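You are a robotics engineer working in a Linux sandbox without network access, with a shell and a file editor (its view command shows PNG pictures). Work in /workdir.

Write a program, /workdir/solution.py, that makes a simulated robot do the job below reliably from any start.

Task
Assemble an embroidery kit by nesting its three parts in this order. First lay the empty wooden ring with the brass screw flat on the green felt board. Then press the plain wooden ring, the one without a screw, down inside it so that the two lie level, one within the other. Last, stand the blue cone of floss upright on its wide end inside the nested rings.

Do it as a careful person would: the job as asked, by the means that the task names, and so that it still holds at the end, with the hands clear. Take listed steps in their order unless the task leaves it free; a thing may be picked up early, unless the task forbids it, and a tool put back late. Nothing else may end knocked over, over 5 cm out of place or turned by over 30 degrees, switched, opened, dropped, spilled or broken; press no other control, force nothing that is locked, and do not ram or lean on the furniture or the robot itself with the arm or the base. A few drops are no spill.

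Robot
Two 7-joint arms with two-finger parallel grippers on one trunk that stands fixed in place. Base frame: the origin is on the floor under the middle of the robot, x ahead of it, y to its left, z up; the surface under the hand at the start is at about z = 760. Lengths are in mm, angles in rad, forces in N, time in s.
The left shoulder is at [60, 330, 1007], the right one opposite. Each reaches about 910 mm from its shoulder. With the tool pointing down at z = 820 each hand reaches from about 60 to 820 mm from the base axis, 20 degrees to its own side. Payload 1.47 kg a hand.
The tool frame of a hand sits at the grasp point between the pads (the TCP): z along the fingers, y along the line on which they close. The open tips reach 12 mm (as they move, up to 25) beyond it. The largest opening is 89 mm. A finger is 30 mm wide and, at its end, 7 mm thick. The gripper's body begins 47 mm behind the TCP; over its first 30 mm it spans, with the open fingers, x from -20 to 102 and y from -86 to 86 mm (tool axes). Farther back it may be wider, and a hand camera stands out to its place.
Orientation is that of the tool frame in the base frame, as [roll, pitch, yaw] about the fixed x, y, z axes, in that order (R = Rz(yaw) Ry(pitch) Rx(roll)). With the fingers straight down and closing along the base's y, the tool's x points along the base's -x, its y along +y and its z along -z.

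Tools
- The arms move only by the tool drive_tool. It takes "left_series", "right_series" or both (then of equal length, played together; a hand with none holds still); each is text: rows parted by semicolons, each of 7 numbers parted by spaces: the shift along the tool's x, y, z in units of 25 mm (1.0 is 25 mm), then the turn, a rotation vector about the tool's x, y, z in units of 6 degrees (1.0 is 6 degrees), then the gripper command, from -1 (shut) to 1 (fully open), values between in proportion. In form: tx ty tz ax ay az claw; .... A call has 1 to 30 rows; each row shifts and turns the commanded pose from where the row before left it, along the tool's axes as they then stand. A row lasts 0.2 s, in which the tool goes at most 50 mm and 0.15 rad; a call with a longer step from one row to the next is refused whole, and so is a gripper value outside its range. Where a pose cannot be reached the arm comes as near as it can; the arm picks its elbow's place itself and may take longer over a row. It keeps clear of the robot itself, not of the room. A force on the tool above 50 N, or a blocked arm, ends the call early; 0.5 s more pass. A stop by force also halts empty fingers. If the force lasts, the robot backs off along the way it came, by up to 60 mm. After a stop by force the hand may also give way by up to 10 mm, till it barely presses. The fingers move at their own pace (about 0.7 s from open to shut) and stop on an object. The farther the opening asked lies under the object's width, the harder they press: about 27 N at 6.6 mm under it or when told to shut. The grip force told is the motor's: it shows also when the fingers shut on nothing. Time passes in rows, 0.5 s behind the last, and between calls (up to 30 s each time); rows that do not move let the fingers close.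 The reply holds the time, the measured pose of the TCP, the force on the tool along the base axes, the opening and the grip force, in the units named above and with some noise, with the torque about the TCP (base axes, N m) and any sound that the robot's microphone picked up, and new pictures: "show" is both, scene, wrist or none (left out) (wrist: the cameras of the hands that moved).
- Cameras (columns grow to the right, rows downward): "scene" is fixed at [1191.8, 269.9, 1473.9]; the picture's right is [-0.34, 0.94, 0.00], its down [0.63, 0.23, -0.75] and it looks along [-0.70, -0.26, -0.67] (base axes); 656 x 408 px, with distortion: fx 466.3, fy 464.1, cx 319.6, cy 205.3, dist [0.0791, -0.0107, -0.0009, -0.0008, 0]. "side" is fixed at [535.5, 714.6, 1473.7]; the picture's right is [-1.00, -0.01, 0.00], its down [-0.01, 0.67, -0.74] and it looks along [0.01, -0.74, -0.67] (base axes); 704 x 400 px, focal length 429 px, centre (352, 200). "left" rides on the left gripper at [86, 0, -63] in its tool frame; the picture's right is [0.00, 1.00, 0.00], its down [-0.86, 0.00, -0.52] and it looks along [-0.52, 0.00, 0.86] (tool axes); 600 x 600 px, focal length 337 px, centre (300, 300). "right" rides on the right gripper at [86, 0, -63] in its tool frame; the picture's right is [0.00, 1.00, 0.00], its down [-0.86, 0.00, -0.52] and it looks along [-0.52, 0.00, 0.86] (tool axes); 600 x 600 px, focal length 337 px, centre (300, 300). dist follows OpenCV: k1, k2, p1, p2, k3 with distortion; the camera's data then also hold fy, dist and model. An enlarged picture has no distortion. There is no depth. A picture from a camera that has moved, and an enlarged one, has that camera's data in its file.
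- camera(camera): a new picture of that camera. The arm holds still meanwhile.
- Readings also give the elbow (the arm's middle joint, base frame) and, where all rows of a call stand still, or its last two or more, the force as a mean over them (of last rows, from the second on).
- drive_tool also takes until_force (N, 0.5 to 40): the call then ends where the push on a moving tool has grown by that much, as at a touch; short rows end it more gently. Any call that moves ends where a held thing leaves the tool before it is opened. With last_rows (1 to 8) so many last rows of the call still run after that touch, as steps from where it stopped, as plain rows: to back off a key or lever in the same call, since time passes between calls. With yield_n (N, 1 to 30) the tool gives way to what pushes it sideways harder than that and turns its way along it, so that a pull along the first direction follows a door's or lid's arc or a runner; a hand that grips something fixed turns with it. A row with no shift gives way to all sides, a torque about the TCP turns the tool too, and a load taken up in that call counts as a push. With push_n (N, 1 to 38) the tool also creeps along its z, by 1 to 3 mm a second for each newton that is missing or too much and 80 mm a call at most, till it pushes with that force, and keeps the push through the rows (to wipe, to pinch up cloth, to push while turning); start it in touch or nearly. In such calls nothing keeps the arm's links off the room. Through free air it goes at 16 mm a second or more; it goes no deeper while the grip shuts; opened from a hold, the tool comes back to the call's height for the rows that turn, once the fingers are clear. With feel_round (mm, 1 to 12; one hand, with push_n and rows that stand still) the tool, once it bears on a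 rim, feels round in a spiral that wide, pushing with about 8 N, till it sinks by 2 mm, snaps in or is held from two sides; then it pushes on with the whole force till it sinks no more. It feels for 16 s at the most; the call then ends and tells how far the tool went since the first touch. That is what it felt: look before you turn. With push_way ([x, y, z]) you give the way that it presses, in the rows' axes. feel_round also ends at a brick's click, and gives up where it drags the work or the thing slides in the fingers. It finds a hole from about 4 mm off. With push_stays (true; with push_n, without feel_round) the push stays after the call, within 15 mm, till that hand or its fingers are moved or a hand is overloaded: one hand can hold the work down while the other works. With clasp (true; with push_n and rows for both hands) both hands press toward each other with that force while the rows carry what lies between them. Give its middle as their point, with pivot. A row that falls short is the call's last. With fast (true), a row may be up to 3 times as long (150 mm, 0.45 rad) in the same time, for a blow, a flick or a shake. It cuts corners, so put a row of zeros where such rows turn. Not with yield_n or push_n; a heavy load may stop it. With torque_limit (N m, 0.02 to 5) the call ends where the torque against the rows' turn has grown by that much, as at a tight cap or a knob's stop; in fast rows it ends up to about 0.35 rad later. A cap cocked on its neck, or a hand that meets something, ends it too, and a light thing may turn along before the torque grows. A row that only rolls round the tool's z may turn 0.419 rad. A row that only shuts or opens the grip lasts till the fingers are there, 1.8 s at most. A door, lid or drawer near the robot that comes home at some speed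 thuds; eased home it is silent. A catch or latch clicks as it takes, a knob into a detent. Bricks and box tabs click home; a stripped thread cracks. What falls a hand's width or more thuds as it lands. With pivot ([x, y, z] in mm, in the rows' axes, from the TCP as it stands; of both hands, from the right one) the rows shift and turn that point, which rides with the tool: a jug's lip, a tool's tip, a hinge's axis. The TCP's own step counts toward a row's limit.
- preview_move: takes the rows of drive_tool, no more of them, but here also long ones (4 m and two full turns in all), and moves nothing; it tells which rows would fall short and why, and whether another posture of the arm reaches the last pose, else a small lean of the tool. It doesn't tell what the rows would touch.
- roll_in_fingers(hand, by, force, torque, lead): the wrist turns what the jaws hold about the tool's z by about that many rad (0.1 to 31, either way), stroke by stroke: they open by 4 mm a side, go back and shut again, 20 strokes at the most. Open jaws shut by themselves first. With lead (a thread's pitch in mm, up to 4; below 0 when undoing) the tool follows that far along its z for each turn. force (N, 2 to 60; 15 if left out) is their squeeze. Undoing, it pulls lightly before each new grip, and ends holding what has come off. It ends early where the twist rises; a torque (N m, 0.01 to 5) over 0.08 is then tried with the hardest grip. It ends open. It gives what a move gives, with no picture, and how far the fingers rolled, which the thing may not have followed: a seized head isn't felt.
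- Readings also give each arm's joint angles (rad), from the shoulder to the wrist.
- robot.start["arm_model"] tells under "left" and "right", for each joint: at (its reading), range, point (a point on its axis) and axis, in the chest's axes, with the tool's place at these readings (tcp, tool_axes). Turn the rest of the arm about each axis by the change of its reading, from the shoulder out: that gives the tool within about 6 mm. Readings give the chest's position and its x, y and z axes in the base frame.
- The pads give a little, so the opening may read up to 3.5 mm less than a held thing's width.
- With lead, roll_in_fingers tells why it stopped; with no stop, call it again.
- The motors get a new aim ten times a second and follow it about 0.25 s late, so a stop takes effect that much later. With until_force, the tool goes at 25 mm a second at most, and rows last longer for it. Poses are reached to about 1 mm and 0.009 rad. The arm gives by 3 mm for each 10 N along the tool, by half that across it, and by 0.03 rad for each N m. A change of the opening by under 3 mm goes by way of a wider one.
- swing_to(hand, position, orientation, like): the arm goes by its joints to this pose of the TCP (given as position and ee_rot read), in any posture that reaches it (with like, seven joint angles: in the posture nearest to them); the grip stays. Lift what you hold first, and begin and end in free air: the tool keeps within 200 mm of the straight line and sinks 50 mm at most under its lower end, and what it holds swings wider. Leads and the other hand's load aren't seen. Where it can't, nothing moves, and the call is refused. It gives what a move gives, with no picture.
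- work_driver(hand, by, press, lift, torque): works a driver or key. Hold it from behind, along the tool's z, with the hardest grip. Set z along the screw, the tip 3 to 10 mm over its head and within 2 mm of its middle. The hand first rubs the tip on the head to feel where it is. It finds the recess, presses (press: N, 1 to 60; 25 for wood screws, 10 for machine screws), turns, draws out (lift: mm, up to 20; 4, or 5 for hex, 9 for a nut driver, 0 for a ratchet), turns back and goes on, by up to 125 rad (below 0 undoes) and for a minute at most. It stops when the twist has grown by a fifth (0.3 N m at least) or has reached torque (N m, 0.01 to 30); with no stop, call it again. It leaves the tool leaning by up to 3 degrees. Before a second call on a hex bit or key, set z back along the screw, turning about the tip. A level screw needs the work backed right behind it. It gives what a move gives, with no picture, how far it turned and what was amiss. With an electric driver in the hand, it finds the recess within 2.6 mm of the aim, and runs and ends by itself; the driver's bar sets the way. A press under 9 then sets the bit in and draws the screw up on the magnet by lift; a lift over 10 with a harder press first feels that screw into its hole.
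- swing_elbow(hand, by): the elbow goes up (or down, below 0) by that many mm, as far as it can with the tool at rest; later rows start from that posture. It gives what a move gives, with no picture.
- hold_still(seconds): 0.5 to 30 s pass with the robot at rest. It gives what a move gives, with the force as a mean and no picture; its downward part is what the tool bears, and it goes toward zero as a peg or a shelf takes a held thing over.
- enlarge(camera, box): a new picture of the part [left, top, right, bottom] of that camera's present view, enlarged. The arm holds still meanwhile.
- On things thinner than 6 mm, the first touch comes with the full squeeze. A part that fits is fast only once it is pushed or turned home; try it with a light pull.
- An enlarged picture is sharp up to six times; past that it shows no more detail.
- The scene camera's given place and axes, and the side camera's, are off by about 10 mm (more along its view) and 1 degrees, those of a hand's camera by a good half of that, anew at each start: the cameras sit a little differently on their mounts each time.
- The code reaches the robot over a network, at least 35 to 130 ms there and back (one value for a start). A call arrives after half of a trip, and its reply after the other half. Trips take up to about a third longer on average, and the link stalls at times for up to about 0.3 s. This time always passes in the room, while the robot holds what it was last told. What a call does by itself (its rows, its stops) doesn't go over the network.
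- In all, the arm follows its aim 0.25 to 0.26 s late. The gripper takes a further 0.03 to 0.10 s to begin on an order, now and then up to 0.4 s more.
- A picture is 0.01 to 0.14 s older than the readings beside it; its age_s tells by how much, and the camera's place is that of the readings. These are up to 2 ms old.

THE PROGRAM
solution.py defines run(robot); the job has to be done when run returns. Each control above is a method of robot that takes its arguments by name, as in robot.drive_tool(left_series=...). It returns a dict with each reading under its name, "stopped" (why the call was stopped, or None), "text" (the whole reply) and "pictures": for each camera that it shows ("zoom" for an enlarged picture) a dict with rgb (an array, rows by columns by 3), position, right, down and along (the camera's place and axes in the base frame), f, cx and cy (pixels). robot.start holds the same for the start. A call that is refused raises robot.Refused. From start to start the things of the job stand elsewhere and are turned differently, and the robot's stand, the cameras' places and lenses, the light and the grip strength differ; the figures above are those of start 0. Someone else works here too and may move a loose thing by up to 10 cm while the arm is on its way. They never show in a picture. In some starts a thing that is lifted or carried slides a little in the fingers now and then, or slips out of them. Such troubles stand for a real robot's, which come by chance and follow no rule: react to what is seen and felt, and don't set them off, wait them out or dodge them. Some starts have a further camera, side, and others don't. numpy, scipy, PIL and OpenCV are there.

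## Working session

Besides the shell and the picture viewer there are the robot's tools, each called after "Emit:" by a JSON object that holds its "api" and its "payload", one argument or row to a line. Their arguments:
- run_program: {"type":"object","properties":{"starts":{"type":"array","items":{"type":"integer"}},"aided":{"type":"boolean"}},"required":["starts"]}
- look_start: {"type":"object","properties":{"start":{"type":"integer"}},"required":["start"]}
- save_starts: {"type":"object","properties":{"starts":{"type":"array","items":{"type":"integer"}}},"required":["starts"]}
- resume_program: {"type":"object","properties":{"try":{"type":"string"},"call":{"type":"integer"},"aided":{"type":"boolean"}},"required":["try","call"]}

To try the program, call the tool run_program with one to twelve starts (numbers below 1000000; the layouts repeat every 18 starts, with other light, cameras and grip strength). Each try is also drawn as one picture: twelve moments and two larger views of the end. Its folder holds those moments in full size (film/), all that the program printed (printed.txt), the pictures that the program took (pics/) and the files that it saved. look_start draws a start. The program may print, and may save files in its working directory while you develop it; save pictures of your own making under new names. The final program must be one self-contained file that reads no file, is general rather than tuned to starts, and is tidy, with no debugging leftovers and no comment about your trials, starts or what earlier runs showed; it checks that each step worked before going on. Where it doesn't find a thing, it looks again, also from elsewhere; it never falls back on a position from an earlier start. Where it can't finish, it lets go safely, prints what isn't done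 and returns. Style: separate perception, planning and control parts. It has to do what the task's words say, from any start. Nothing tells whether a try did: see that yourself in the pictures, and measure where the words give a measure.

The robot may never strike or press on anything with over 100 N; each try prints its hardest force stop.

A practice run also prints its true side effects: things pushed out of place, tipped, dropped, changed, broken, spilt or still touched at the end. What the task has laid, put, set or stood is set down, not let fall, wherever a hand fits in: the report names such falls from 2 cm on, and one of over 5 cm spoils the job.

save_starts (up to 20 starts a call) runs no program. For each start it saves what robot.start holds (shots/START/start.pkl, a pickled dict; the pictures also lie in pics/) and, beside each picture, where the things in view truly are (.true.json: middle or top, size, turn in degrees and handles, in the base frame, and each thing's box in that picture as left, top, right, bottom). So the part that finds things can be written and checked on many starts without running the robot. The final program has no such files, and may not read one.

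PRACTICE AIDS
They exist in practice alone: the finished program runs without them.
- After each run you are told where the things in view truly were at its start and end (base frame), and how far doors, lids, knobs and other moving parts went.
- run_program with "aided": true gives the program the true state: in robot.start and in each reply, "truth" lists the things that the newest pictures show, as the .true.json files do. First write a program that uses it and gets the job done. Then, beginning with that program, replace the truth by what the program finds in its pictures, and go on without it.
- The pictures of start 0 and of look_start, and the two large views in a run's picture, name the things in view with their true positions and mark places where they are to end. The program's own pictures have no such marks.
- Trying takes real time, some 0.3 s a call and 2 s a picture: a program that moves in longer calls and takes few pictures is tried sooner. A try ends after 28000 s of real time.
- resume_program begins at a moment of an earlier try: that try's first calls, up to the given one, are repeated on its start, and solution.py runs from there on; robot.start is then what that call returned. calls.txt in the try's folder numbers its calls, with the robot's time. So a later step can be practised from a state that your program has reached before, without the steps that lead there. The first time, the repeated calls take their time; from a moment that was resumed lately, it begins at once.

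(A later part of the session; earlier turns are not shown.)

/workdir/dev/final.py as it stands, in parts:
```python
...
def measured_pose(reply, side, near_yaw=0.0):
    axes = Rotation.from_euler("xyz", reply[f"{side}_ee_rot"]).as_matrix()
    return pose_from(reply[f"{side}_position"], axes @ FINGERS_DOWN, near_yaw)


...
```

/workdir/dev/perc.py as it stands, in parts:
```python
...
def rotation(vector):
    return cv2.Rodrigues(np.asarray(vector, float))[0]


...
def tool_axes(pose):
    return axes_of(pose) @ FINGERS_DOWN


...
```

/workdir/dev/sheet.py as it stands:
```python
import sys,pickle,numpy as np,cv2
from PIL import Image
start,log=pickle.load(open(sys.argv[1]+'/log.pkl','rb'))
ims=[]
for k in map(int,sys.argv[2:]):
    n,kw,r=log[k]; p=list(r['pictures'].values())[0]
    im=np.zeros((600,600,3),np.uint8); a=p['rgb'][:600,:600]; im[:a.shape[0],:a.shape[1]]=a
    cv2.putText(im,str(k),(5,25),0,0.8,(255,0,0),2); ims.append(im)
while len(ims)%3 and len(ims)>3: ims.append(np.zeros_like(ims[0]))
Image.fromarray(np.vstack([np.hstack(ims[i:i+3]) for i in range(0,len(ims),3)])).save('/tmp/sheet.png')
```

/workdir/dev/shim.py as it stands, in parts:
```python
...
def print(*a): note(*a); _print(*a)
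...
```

```bash
cd /workdir/dev; cat > t_track.py <<'EOF'
import sys,pickle; from final import *
np.set_printoptions(precision=2,suppress=True,linewidth=200)
start,log=pickle.load(open(sys.argv[1]+'/log.pkl','rb')); side=sys.argv[2]
p=np.array(start[side+'_position'],float); R=tool_axes(measured_pose(start,side))
for k,(n,kw,r) in enumerate(log):
    if n=='drive_tool' and side+'_series' in kw:
        p0=p.copy(); rows=kw[side+'_series'].split(';')
        for row in rows:
            v=np.array(row.split(),float); p=p+R@v[:3]*25; R=R@rotation(np.radians(v[3:6]*6))
        m=measured_pose(r,side); e=m[:3]-p; er=Rotation.from_matrix(tool_axes(m)@R.T).as_rotvec()*1000
        if int(sys.argv[3])<=k<=int(sys.argv[4]): print(k,len(rows),'move',(p-p0).round(1),'err',e,'mrad',er.round(0),'F',r[side+'_wrist_force'],'STOP' if r['stopped'] else '')
        if r['stopped']: p=m[:3].copy(); R=tool_axes(m)
EOF
python3 t_track.py ../runs/009_start15 right 0 200; python3 sheet.py ../runs/009_start6 21 24 42 144 93 99
```

```text
1 18 move [-147.7 -491.1   12.9] err [-0.43 -0.18  0.7 ] mrad [ 2. -1. -2.] F [-0.8, 0.7, 0.0] 
5 20 move [232.9 548.7 -20.5] err [-0.47  0.6  -0.08] mrad [ 1. -1. -2.] F [0.8, 0.2, 0.3] 
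8 23 move [-39.7 -20.6 -74.2] err [-0.44  0.21  1.22] mrad [-2. -2.  3.] F [0.1, 0.0, 0.5] 
10 10 move [  -3.7  -48.8 -108.2] err [-0.97 -0.92  0.84] mrad [-1. -4.  1.] F [-0.2, -0.2, -0.8] 
11 25 move [ -0.1   0.  -50. ] err [-0.85  0.65 25.24] mrad [-1. -4.  1.] F [0.6, -0.4, 1.0] STOP
12 9 move [ -0.   -0.  107.6] err [ 0.8 -0.9 -0.9] mrad [ 1. -0.  0.] F [0.4, 0.0, -1.1] 
14 12 move [62.1 31.8 19. ] err [ 0.52 -0.91 -0.13] mrad [ 4.  1. -3.] F [-0.1, 0.7, 0.8] 
17 6 move [-20.9   1.9  11.8] err [ 0.86 -1.32  0.25] mrad [ 6.  5. -1.] F [0.8, 0.2, 0.5] 
19 19 move [-230.  -512.6   90.7] err [-0.11 -1.69 -0.35] mrad [ 4.  6. -1.] F [0.5, 0.1, -0.2] 
56 13 move [188.9 264.4 -90.3] err [-1.56 -1.02 -1.03] mrad [3. 6. 2.] F [0.6, -0.2, 0.6] 
59 13 move [-62.9   5.3 -30.7] err [-0.38 -1.59 -0.99] mrad [ 3.  4. -2.] F [-0.3, -0.5, -0.4] 
60 8 move [  0.    0.  -77.3] err [-1.62 -1.7  -0.61] mrad [ 4.  6. -3.] F [-0.5, -0.2, 0.3] 
62 6 move [  0.8  -0.2 -18.2] err [-1.39 -0.75 -0.73] mrad [ 4.  7. -4.] F [-0.6, -0.1, -0.6] 
63 7 move [  0.1  -0.1 -14. ] err [-1.07 -1.3  -0.05] mrad [ 4.  7. -4.] F [1.0, 0.1, 0.3] 
64 1 move [0. 0. 0.] err [-1.07 -1.2  -0.05] mrad [ 4.  7. -4.] F [-0.7, -0.7, -0.2] 
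65 7 move [-0.2  0.1 35.6] err [-1.14 -1.94 -0.78] mrad [ 4.  7. -4.] F [-0.8, 0.5, -0.1] 
67 16 move [ 36.6 245.3  -0.6] err [-0.66 -1.06  0.49] mrad [ 5.  4. -3.] F [-0.1, 0.1, 0.3] 
68 3 move [0. 0. 0.] err [-0.56 -1.16  0.59] mrad [ 5.  4. -3.] F [0.3, 0.2, -1.2] 
69 3 move [-0.1 -0.3  7.3] err [-1.34 -1.49  0.1 ] mrad [ 1.  8. -3.] F [0.1, -0.7, -0.3] 
71 6 move [  1.8  -0.  -22.3] err [-1.92 -1.48 -0.1 ] mrad [ 7.  8. -3.] F [0.3, -0.5, -0.1] 
72 3 move [ 0.8 -0.   0. ] err [-1.77 -0.67 -1.11] mrad [ 7.  8. -3.] F [0.2, -0.3, -0.1] 
73 3 move [ 0.  -0.6  0. ] err [-1.71 -1.32 -0.71] mrad [ 7.  8. -3.] F [0.3, -0.4, -0.1] 
74 3 move [-0.   0.4 -0. ] err [-1.67 -1.72 -0.71] mrad [ 7.  8. -3.] F [0.1, 0.4, -0.1] 
75 7 move [  0.1  -0.1 -13. ] err [-2.37 -0.83  4.99] mrad [ 7.  8. -3.] F [0.9, 0.4, 0.9] STOP
77 3 move [ 0.  -0.   9.9] err [0.8 0.9 0.1] mrad [0. 0. 0.] F [0.6, 0.9, -0.3] 
78 6 move [ 0.1 -0.6 20.8] err [ 0.1   0.25 -0.03] mrad [-2. -6. -0.] F [0.2, -0.4, -0.2] 
80 6 move [  0.    0.  -22.5] err [-0.33  0.32 -0.5 ] mrad [-1. -6.  2.] F [-0.4, 0.3, 0.3] 
81 3 move [ 0.5 -0.1 -0. ] err [ 0.62  0.01 -0.6 ] mrad [-1. -6. -0.] F [-0.6, 0.0, 0.1] 
82 3 move [-0.7  0.3  0. ] err [ 1.17 -0.42  0.6 ] mrad [-2. -8. -0.] F [0.1, 0.4, 0.5] 
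83 3 move [-0.6  0.4  0. ] err [ 0.99 -0.04  0.4 ] mrad [-1. -6. -0.] F [-0.5, -0.6, 0.1] 
84 7 move [ -0.1   0.  -13. ] err [1.06 0.14 4.8 ] mrad [-1. -6.  1.] F [0.7, 0.0, 0.1] STOP
86 3 move [ 0.  -0.   9.9] err [0.1 0.1 0.1] mrad [ 1. -0. -1.] F [-0.9, -0.2, 0.3] 
87 6 move [ 0.1 -0.6 20.5] err [-0.39  0.2  -0.05] mrad [-6.  1. -1.] F [-0.2, 0.2, -0.5] 
89 6 move [ -0.  -0. -22.] err [ 0.11  0.84 -0.13] mrad [-3.  2.  0.] F [-0.2, -0.1, 0.8] 
90 3 move [-0.2 -0.7 -0. ] err [-0.47  0.53 -0.03] mrad [-3.  2.  0.] F [-0.1, 0.3, -0.8] 
91 3 move [0.4 0.1 0. ] err [ 0.12 -0.39 -1.13] mrad [-3.  2.  0.] F [-0.1, 0.4, 0.3] 
92 3 move [-0.4  0.8  0. ] err [ 0.2   0.55 -0.23] mrad [-3.  2.  0.] F [-0.1, 0.2, -0.1] 
93 7 move [  0.   0. -13.] err [0.08 0.22 4.57] mrad [-3.  2.  0.] F [-0.4, -0.3, -0.1] STOP
95 3 move [ 0. -0. 10.] err [-0.  -0.1 -0.5] mrad [0. 0. 0.] F [0.8, 0.3, 0.4] 
96 6 move [-0.1 -0.4 21.1] err [ 0.31  0.5  -0.24] mrad [0. 1. 0.] F [-0.3, -0.2, -0.1] 
98 6 move [  0.3  -0.2 -22.5] err [-0.56  0.03 -0.89] mrad [-3.  1. -0.] F [-0.1, 0.6, -0.1] 
99 3 move [0.6 0.2 0. ] err [ 0.28 -0.19 -0.19] mrad [-1.  1. -0.] F [0.4, 0.8, -0.2] 
100 3 move [-0.6  0.2 -0. ] err [ 0.04  0.23 -0.09] mrad [-1.  1. -0.] F [0.2, 0.6, -0.3] 
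101 7 move [  0.   0. -13.] err [-0.66 -0.58  4.51] mrad [-1.  1. -0.] F [0.1, 0.7, 0.4] STOP
103 16 move [ -38.2 -243.5    9.3] err [ 1.43  0.11 -0.38] mrad [ 1.  9. -0.] F [0.3, -0.7, 0.5] 
104 3 move [-0.7 -0.1 -5.8] err [ 0.92  0.57 -0.47] mrad [ 2. -0. -0.] F [-0.6, -0.1, -0.2] 
105 12 move [  0.1  -0.  -24. ] err [0.97 0.   8.13] mrad [ 2. -0. -0.] F [-0.6, 0.5, 0.6] STOP
106 1 move [0. 0. 0.] err [0. 0. 0.] mrad [0. 0. 0.] F [-0.6, 0.4, -0.2] 
107 9 move [ -0.    0.  109.2] err [ 1.3  1.  -0.1] mrad [2. 0. 0.] F [-0.3, 0.2, -0.5] 
109 6 move [62.7 -6.9 30.7] err [1.75 0.04 0.13] mrad [-2.  5.  8.] F [-0.3, -0.2, 0.9] 
112 6 move [-62.8   7.5 -30.9] err [ 0.17  0.48 -0.31] mrad [ 2.  3. -1.] F [-0.5, -0.3, -0.2] 
113 8 move [  0.7  -0.3 -77.4] err [ 0.2   0.28 -0.42] mrad [3. 6. 6.] F [0.0, 0.0, 0.5] 
115 6 move [ -0.8  -1.  -17.8] err [ 0.87  0.   -0.09] mrad [-2.  1.  6.] F [0.4, 0.1, -0.2] 
116 8 move [  0.   -0.  -14.1] err [ 0.14  0.51 -0.62] mrad [-2.  1.  6.] F [0.1, -0.3, -0.1] 
117 1 move [0. 0. 0.] err [-0.06  0.71 -0.72] mrad [-2.  1.  6.] F [-0.3, -0.3, -0.1] 
118 8 move [-0.1 -0.  36.4] err [ 0.4   0.35 -0.11] mrad [-2.  1.  6.] F [-0.5, -0.2, -0.1] 
120 12 move [ 32.8 163.6   0.1] err [-2.09  1.58 -0.66] mrad [-1.  4.  7.] F [-0.5, 0.2, -0.3] 
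121 3 move [0. 0. 0.] err [-2.19  1.28 -0.66] mrad [-1.  4.  7.] F [1.2, 0.6, 0.4] 
122 3 move [ 0.6 -0.4  6.5] err [-0.69  0.27 -0.01] mrad [1. 2. 7.] F [1.0, 0.3, 0.6] 
124 12 move [ -32.1 -162.    -0.1] err [ 0.81  0.59 -1.92] mrad [4. 1. 7.] F [0.6, 0.0, 1.0] 
125 7 move [ -0.4  -0.1 -26.3] err [-0.39  1.67 -1.07] mrad [5. 1. 7.] F [-1.1, 0.2, 0.0] 
126 12 move [  0.   -0.1 -24. ] err [0.48 0.85 6.23] mrad [5. 1. 7.] F [0.7, 0.1, 0.1] STOP
127 1 move [0. 0. 0.] err [0. 0. 0.] mrad [0. 0. 0.] F [0.2, 0.6, -0.3] 
128 10 move [  0.    0.  110.7] err [0.1 0.3 0.5] mrad [-0. -1. -0.] F [0.3, 0.4, 0.8] 
130 9 move [ 91.5 152.1  30.3] err [ 0.78  0.93 -1.32] mrad [-9.  3. -5.] F [0.2, -0.2, -0.7] 
133 7 move [-73.5  -1.9 -29.9] err [ 0.39 -0.43  0.06] mrad [-2.  4.  0.] F [0.4, -0.5, -0.4] 
134 8 move [  0.2   0.8 -76. ] err [ 0.4  -0.28 -1.34] mrad [-8.  4. -1.] F [0.3, 0.6, 0.2] 
136 6 move [  0.3  -0.4 -17.8] err [0.51 0.08 0.24] mrad [-4. -1. -0.] F [-0.2, 1.1, -0.7] 
137 8 move [  0.    0.1 -14.5] err [ 0.79 -0.09 -0.57] mrad [-4. -1. -0.] F [0.1, 0.0, -0.3] 
138 1 move [0. 0. 0.] err [ 0.79 -0.09 -0.47] mrad [-4. -1. -0.] F [-0.2, 0.1, 0.4] 
139 7 move [ 0.  -0.1 28.5] err [-0.52  1.04 -0.29] mrad [-4. -1. -0.] F [0.5, -0.1, 0.6] 
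141 9 move [15.5 94.8  3.3] err [ 0.01  0.69 -1.13] mrad [-4.  2. -3.] F [0.6, 0.9, -0.7] 
143 3 move [-1.5 -0.3 -0. ] err [ 0.84  0.28 -0.92] mrad [-3.  6. -3.] F [-0.5, -0.1, 0.1] 
144 3 move [ -0.3   0.2 -11.9] err [-0.51  0.08 -1.04] mrad [-9.  2. -4.] F [0.1, 0.0, -1.0] 
145 12 move [  0.1   0.1 -24. ] err [0.42 0.23 7.06] mrad [-9.  1. -4.] F [-0.5, -0.7, -0.1] STOP
146 1 move [0. 0. 0.] err [ 0.   0.1 -0.1] mrad [0. 0. 0.] F [-0.5, 0.4, -1.0] 
147 9 move [ -0.    0.  104.8] err [ 0.   -0.3   0.55] mrad [0. 0. 0.] F [0.7, 0.7, 1.2] 
149 6 move [68.1 -4.4 30.3] err [-0.34 -0.63 -1.34] mrad [2. 1. 1.] F [0.0, -0.2, -0.3] 
152 11 move [ -40.3 -245.4    1.1] err [-0.91  0.29 -2.  ] mrad [4. 1. 3.] F [-0.2, 0.3, -0.2] 
155 6 move [-60.2   4.9 -30.1] err [ 0.03 -0.28 -1.73] mrad [ 6.  2. -1.] F [0.2, -1.5, -1.0] 
156 8 move [ -0.2  -0.2 -77.5] err [-1.    0.25 -2.33] mrad [ 8.  2. -3.] F [-1.3, 0.9, -0.2] 
158 6 move [  0.7  -1.  -17.5] err [-0.23  0.36 -1.19] mrad [ 9.  3. -4.] F [0.0, 0.2, -0.1] 
159 8 move [  0.   -0.1 -14.4] err [-0.97 -0.63 -2.02] mrad [ 9.  3. -4.] F [0.1, 0.7, -0.2] 
160 1 move [0. 0. 0.] err [-1.47 -0.13 -1.92] mrad [ 5. -2.  3.] F [-0.3, -1.0, -0.1] 
161 8 move [-0.   0.3 36.2] err [ 0.25 -0.68 -0.76] mrad [ 5. -2.  3.] F [0.3, -0.1, -0.5] 
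163 16 move [ 36.9 244.3  -2. ] err [0.27 0.9  0.26] mrad [10. -4.  2.] F [0.1, 0.5, -0.4] 
164 3 move [0. 0. 0.] err [0.37 0.6  0.36] mrad [10. -4.  2.] F [0.8, 0.0, -0.3] 
165 3 move [-0.8 -0.8  6.8] err [-1.02 -0.96  0.65] mrad [ 9.  2. -0.] F [0.5, -0.2, 0.1] 
167 6 move [  0.3  -0.9 -22.6] err [-0.69  0.47 -0.34] mrad [ 3.  1. -1.] F [0.0, 0.2, 0.9] 
168 7 move [  0.   -0.1 -13. ] err [-1.49  0.05 10.16] mrad [ 3.  1. -1.] F [0.0, 0.0, 0.8] STOP
170 3 move [-0.   0.   5.5] err [ 0.4 -0.1 -0.1] mrad [0. 0. 0.] F [-0.1, -0.1, -1.1] 
171 6 move [ 0.8  0.1 19.9] err [0.06 0.21 0.57] mrad [ 1. -4. -0.] F [0.0, -0.2, -0.6] 
173 6 move [ -0.5   0.  -22.7] err [ 0.72 -0.34  0.66] mrad [ 1. -2. -0.] F [-0.2, -0.4, 0.0] 
174 3 move [-0.4  0.3  0. ] err [ 1.16 -0.59  0.76] mrad [ 1. -2. -0.] F [0.3, 0.5, 0.6] 
175 3 move [-0.4  0.3  0. ] err [ 0.91 -0.15 -0.34] mrad [ 1. -2. -0.] F [-0.3, -0.8, 1.0] 
176 7 move [ -0.  -0. -13.] err [ 0.74 -0.24  5.96] mrad [ 1. -2. -0.] F [0.1, -0.3, 1.1] STOP
178 3 move [ 0.  -0.   9.8] err [-0.8  0.8 -0.5] mrad [0. 0. 0.] F [0.0, 1.0, 0.4] 
179 6 move [ 0.8 -0.7 20.1] err [ 1.34 -0.34 -0.27] mrad [ 2. -1.  0.] F [0.0, 0.5, 0.4] 
181 6 move [ -0.7   0.2 -22. ] err [-0.16  0.26 -0.22] mrad [ 1. -2. -0.] F [0.2, 0.3, 0.0] 
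182 3 move [ 0.5 -0.2 -0. ] err [-0.53  0.42 -0.12] mrad [ 1. -2. -0.] F [-0.9, -0.5, -0.4] 
183 3 move [ 0.4 -0.2 -0. ] err [-0.12 -0.03 -0.12] mrad [ 1. -2. -0.] F [-1.0, -0.2, -0.1] 
184 3 move [-0.2  0.3  0. ] err [-0.78  0.45 -0.32] mrad [ 1. -2. -0.] F [0.0, -0.4, 0.1] 
185 7 move [ -0.  -0. -13.] err [0.85 0.76 4.98] mrad [ 1. -2. -0.] F [0.2, 1.3, 0.1] STOP
187 3 move [-0.   0.   9.9] err [-0.3  0.3  1.1] mrad [0. 0. 0.] F [-0.4, -0.3, 0.7] 
188 6 move [-0.8 -0.9 19.9] err [-0.49 -0.55  0.14] mrad [2. 9. 0.] F [-0.2, 1.0, -0.8] 
190 6 move [  1.4   0.4 -22.2] err [-0.22 -0.27  0.95] mrad [-0.  3.  0.] F [-0.2, -0.2, 0.0] 
191 7 move [  0.  -0. -13.] err [-0.57 -0.86  4.95] mrad [-0.  3.  0.] F [-0.6, -0.7, 0.0] STOP
193 16 move [ -37.2 -241.2    9.6] err [ 0.06  0.58 -1.31] mrad [-1. -1.  2.] F [1.4, 0.2, -0.7] 
194 3 move [-0.  -0.3 -5.3] err [ 0.69  0.36 -0.47] mrad [-2. -2.  3.] F [0.3, 0.6, 0.1] 
195 12 move [ -0.   0. -24.] err [1.63 0.34 7.13] mrad [-2. -3.  2.] F [0.1, 0.1, 0.7] STOP
196 1 move [0. 0. 0.] err [-0.7  0.4 -0.1] mrad [5. 7. 0.] F [-0.3, 0.3, 0.2] 
197 10 move [ -0.4   0.3 110. ] err [-0.41 -0.26  0.05] mrad [5. 6. 1.] F [-0.4, 0.1, 0.4] 
199 6 move [63.2 -5.4 30.9] err [ 1.01  0.24 -0.22] mrad [1. 7. 4.] F [0.3, 0.3, 0.2] 
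```

View /tmp/sheet.png

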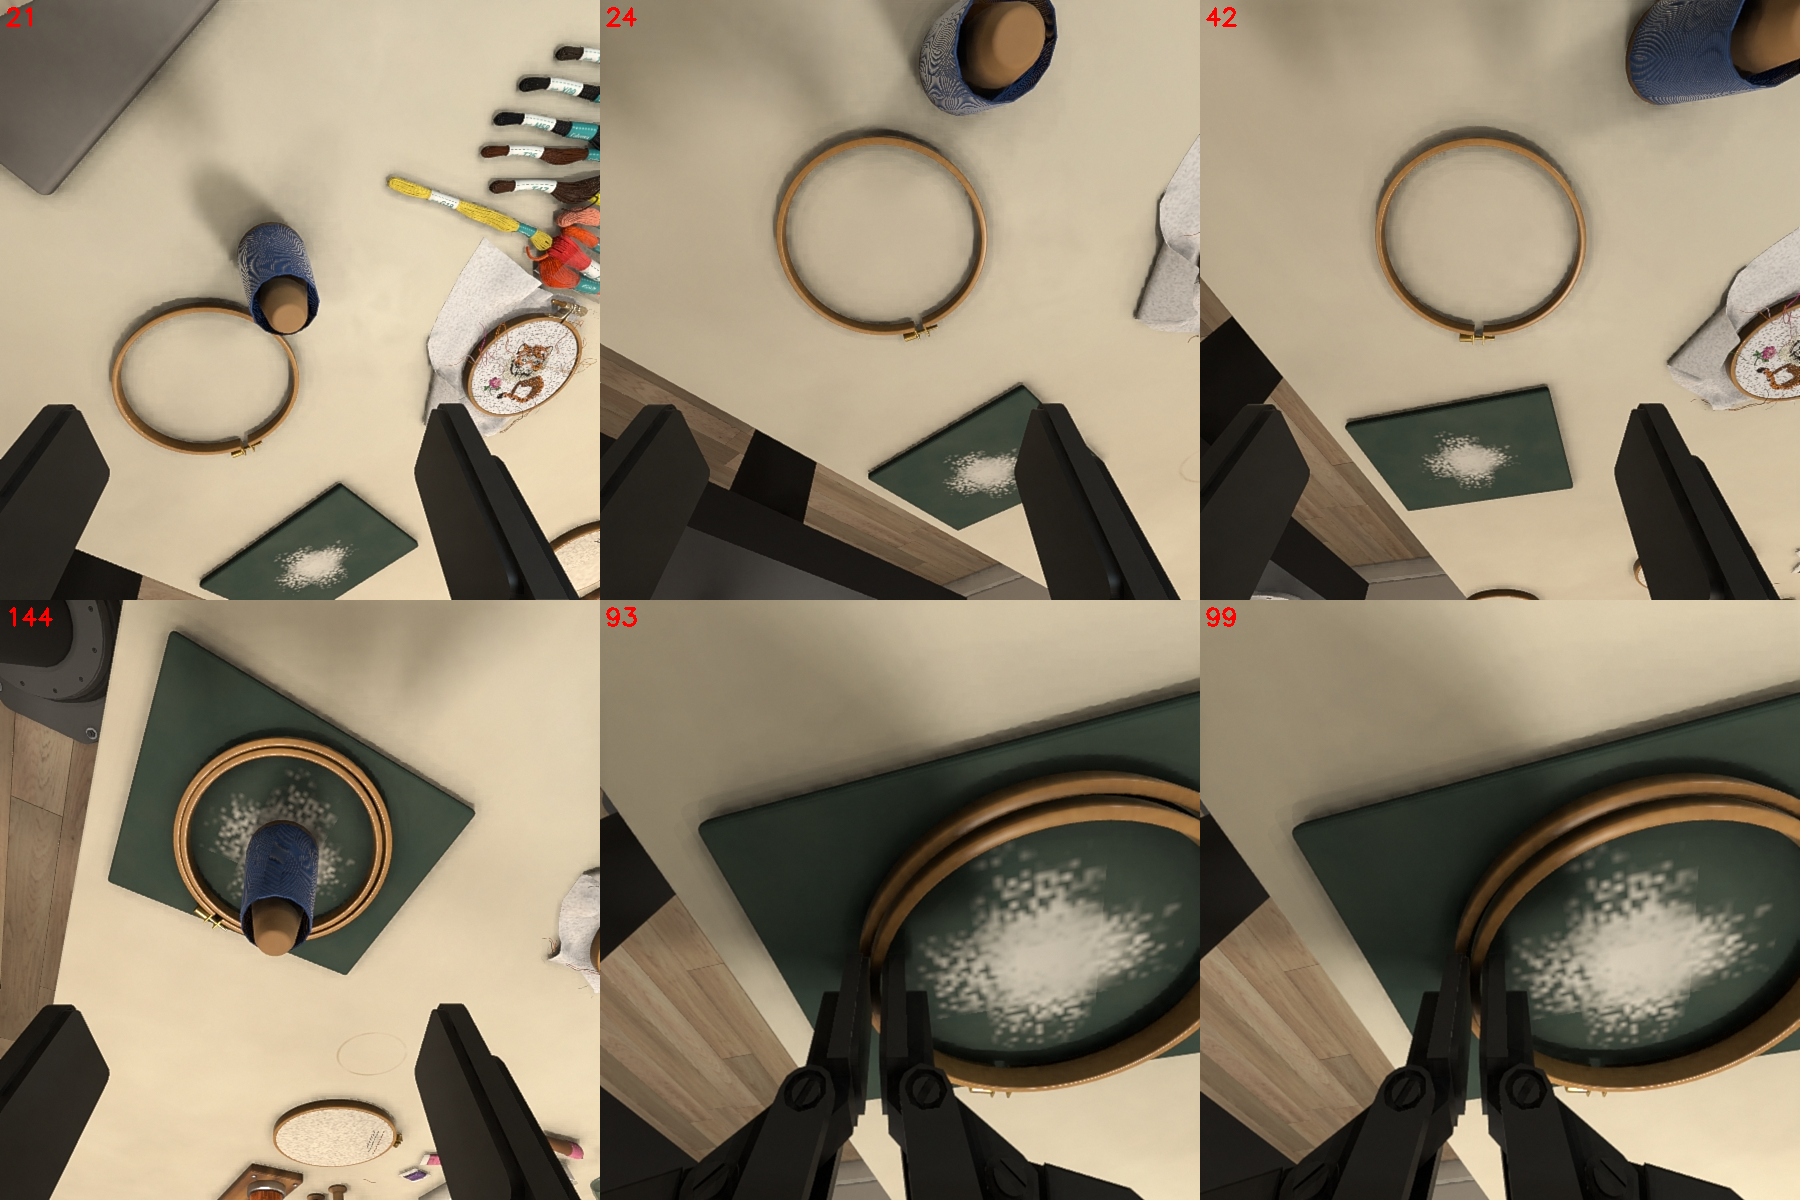

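```bash
cd /workdir/dev; wc -l p*.py shim.py; cat build.sh; cat p0_head.py
```

```text
  216 p0_head.py
  462 p1_perception.py
  241 p2_planning.py
  132 p3_control.py
  360 p4_job.py
  678 perc.py
   52 shim.py
 2141 total
#!/bin/bash
cd /workdir/dev
cat p0_head.py p1_perception.py p2_planning.py p3_control.py p4_job.py > final.py
cat p0_head.py p1_perception.py > perc.py
cat final.py "$@" > ../solution.py
python3 -m py_compile ../solution.py
"""Assemble an embroidery kit: screw ring on the board, plain ring in it, cone in both.

The file has four parts: perception (pictures to poses), planning (poses to tool paths),
control (tool paths to robot calls) and the job that ties them together.

Lengths are in mm and angles in rad, in the base frame. A pose is the vector
[x, y, z, lean_x, lean_y, yaw]: a lean about a level axis, followed by a turn about the
vertical. With no lean a ring or the board lies flat, the cone stands and a tool points down.
"""
import itertools
from dataclasses import dataclass, field, replace

import cv2
import numpy as np
from scipy.ndimage import map_coordinates, uniform_filter1d
from scipy.optimize import least_squares
from scipy.spatial.transform import Rotation

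# ======================================================================================
# Geometry and the parts of the kit
# ======================================================================================

UP = np.array([0.0, 0.0, 1.0])
FINGERS_DOWN = np.diag([-1.0, 1.0, -1.0])
TABLE_GUESS = 760.0
FULL_OPENING = 89.0


class Setback(Exception):
    """A step did not go as planned; the job makes the hands safe and looks again."""


def make_pose(position, yaw=0.0, lean=(0.0, 0.0)):
    return np.array([*position, *lean, yaw], float)


def shifted(pose, shift):
    return pose + np.r_[shift, 0.0, 0.0, 0.0]


def at_height(pose, z):
    return shifted(pose, (z - pose[2]) * UP)


def heading(angle):
    """Level unit vector(s) at the given angle(s)."""
    return np.stack([np.cos(angle), np.sin(angle), np.zeros_like(angle)], axis=-1)


def bearing(vector):
    return np.arctan2(vector[1], vector[0])


def wrap(angle):
    return (angle + np.pi) % (2 * np.pi) - np.pi


def apart(a, b):
    """Level distance between two places."""
    return float(np.hypot(a[0] - b[0], a[1] - b[1]))


def rotation(vector):
    return cv2.Rodrigues(np.asarray(vector, float))[0]


def axes_of(pose):
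    return rotation(pose[5] * UP) @ rotation([pose[3], pose[4], 0.0])


def tool_axes(pose):
    return axes_of(pose) @ FINGERS_DOWN


def slant(pose):
    return float(np.hypot(pose[3], pose[4]))


def lean_towards(direction):
    """The lean that takes the vertical into the given direction."""
    angle = np.arctan2(np.hypot(direction[0], direction[1]), direction[2])
    return angle * heading(bearing(direction) + np.pi / 2)[:2]


def pose_from(position, axes, near_yaw=0.0):
    """The pose with these axes whose yaw lies within half a turn of near_yaw."""
    lean = np.r_[lean_towards(axes[:, 2]), 0.0]
    yaw = near_yaw + wrap(bearing((rotation(-lean) @ axes)[:, 0]) - near_yaw)
    return make_pose(position, yaw, (rotation(-yaw * UP) @ lean)[:2])


def tip_reach(opening):
    """How far the fingertips reach beyond the TCP at this opening."""
    return float(np.interp(opening, [0, 8, 24, 44, 66, 89], [24.4, 25.0, 25.2, 23.4, 19.5, 12.4]))


@dataclass(frozen=True)
class Ring:
    """A wooden ring. Its pose is that of its middle; its radius goes to the middle of the wall."""
    name: str
    radius: float
    cue = "wood"
    half_wall = 2.0
    half_height = 5.0
    rounding = 1.0
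    angles = np.linspace(0, 2 * np.pi, 144, endpoint=False)

    def circle(self, pose, angles=angles, extra=0.0):
        return pose[:3] + (self.radius + extra) * heading(angles) @ axes_of(pose).T

    def outline(self, pose, eye):
        """Points, tangents and outward directions of the outer, then the inner silhouette."""
        axes = axes_of(pose)
        radial = np.tile(heading(self.angles), (2, 1))
        side = np.repeat([1.0, -1.0], len(self.angles))
        sight = (eye - pose[:3]) @ axes - self.radius * radial
        normal = np.c_[sight[:, 2], -(sight * radial).sum(1)]
        normal *= (side / np.linalg.norm(normal, axis=1))[:, None]
        corner = np.array([self.half_wall, self.half_height]) - self.rounding
        edge = corner * np.sign(normal) + self.rounding * normal
        points = radial * (self.radius + edge[:, :1]) + edge[:, 1:] * UP
        outward = radial * normal[:, :1] + normal[:, 1:] * UP
        return pose[:3] + points @ axes.T, np.cross(UP, radial) @ axes.T, outward @ axes.T


class Board:
    """The felt board. Its pose is that of the middle of its underside."""
    name = "felt board"
    cue = "felt"
    half_size = np.array([79.9, 99.9])
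    thickness = 8.0
    edge_height = 5.8                       # the felt drops a little towards the edge

    def outline(self, pose, eye):
        """Points, tangents and outward directions of the silhouette."""
        axes = axes_of(pose)
        outward = np.repeat(heading(np.arange(4) * np.pi / 2), 40, axis=0)
        along = np.cross(UP, outward)
        spread = np.tile(np.linspace(-0.92, 0.92, 40), 4)[:, None]
        points = (outward + spread * along) * np.r_[self.half_size, 0.0]
        flank_hidden = (((eye - pose[:3]) @ axes - points) * outward).sum(1) < 0
        points[flank_hidden, 2] = self.edge_height
        return pose[:3] + points @ axes.T, along @ axes.T, outward @ axes.T

    def margin(self, pose, points):
        """How far inside the board's edge the points lie."""
        local = ((points - pose[:3]) @ axes_of(pose))[..., :2]
        return (self.half_size - np.abs(local)).min(axis=-1)


class Cone:
    """The cone of floss. Its pose is that of the middle of its wide end."""
    name = "blue cone"
    radius = 24.0
    height = 96.0
    floss = ((8.5, 23.3), (84.0, 15.8))     # height and radius of the winding's two ends
    lying_lean = np.pi / 2 + 0.1

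    def winding(self, pose, eye):
        """The rims of the winding, and the halves of them that face the eye."""
        axes = axes_of(pose)
        facing = bearing((eye - pose[:3]) @ axes)
        rim = heading(facing + np.linspace(-np.pi / 2, 1.5 * np.pi, 37))
        points = pose[:3] + np.stack([r * rim + z * UP for z, r in self.floss], axis=1) @ axes.T
        return points.reshape(-1, 3), points[:19].reshape(-1, 3)

    def hull(self, pose):
        """Points that enclose the whole cone with a little to spare."""
        rim = heading(np.linspace(0, 2 * np.pi, 18))
        points = np.vstack([(self.radius + 2) * rim, 17 * rim + (self.height + 2) * UP])
        return pose[:3] + points @ axes_of(pose).T

    def along(self, pose, height):
        """Point(s) of the axis at this height over the wide end."""
        return pose[:3] + np.multiply.outer(height, axes_of(pose)[:, 2])


OUTER = Ring("ring with the screw", 67.85)
INNER = Ring("plain ring", 62.6)
BOARD = Board()
CONE = Cone()


@dataclass
class World:
    """What this run's pictures have shown so far."""
    table: float = TABLE_GUESS
    poses: dict = field(default_factory=dict)
    screw: float = None                     # bearing of the screw from its ring's middle

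    @property
    def felt(self):
        return self.table + BOARD.thickness

    def ground(self, points):
        """Height of the table or the board under the points."""
        if BOARD not in self.poses:
            return np.full(np.shape(points)[:-1], self.table)
        return np.where(BOARD.margin(self.poses[BOARD], points) > 0, self.felt, self.table)

    def laid_flat(self, ring, place):
        """The pose of a ring that lies flat at this place."""
        pose = make_pose(place[:3])
        return at_height(pose, self.ground(ring.circle(pose)).max() + ring.half_height)

    def surface(self, points, without):
        """Height of the ground or the rings' walls at the points, leaving one thing out."""
        height = self.ground(points)
        for ring in (OUTER, INNER):
            if ring is not without and ring in self.poses:
                pose = self.poses[ring]
                off_wall = np.abs(np.linalg.norm((points - pose[:3])[..., :2], axis=-1) - ring.radius)
                height = np.where(off_wall < 4, np.maximum(height, pose[2] + ring.half_height), height)
        return height
```

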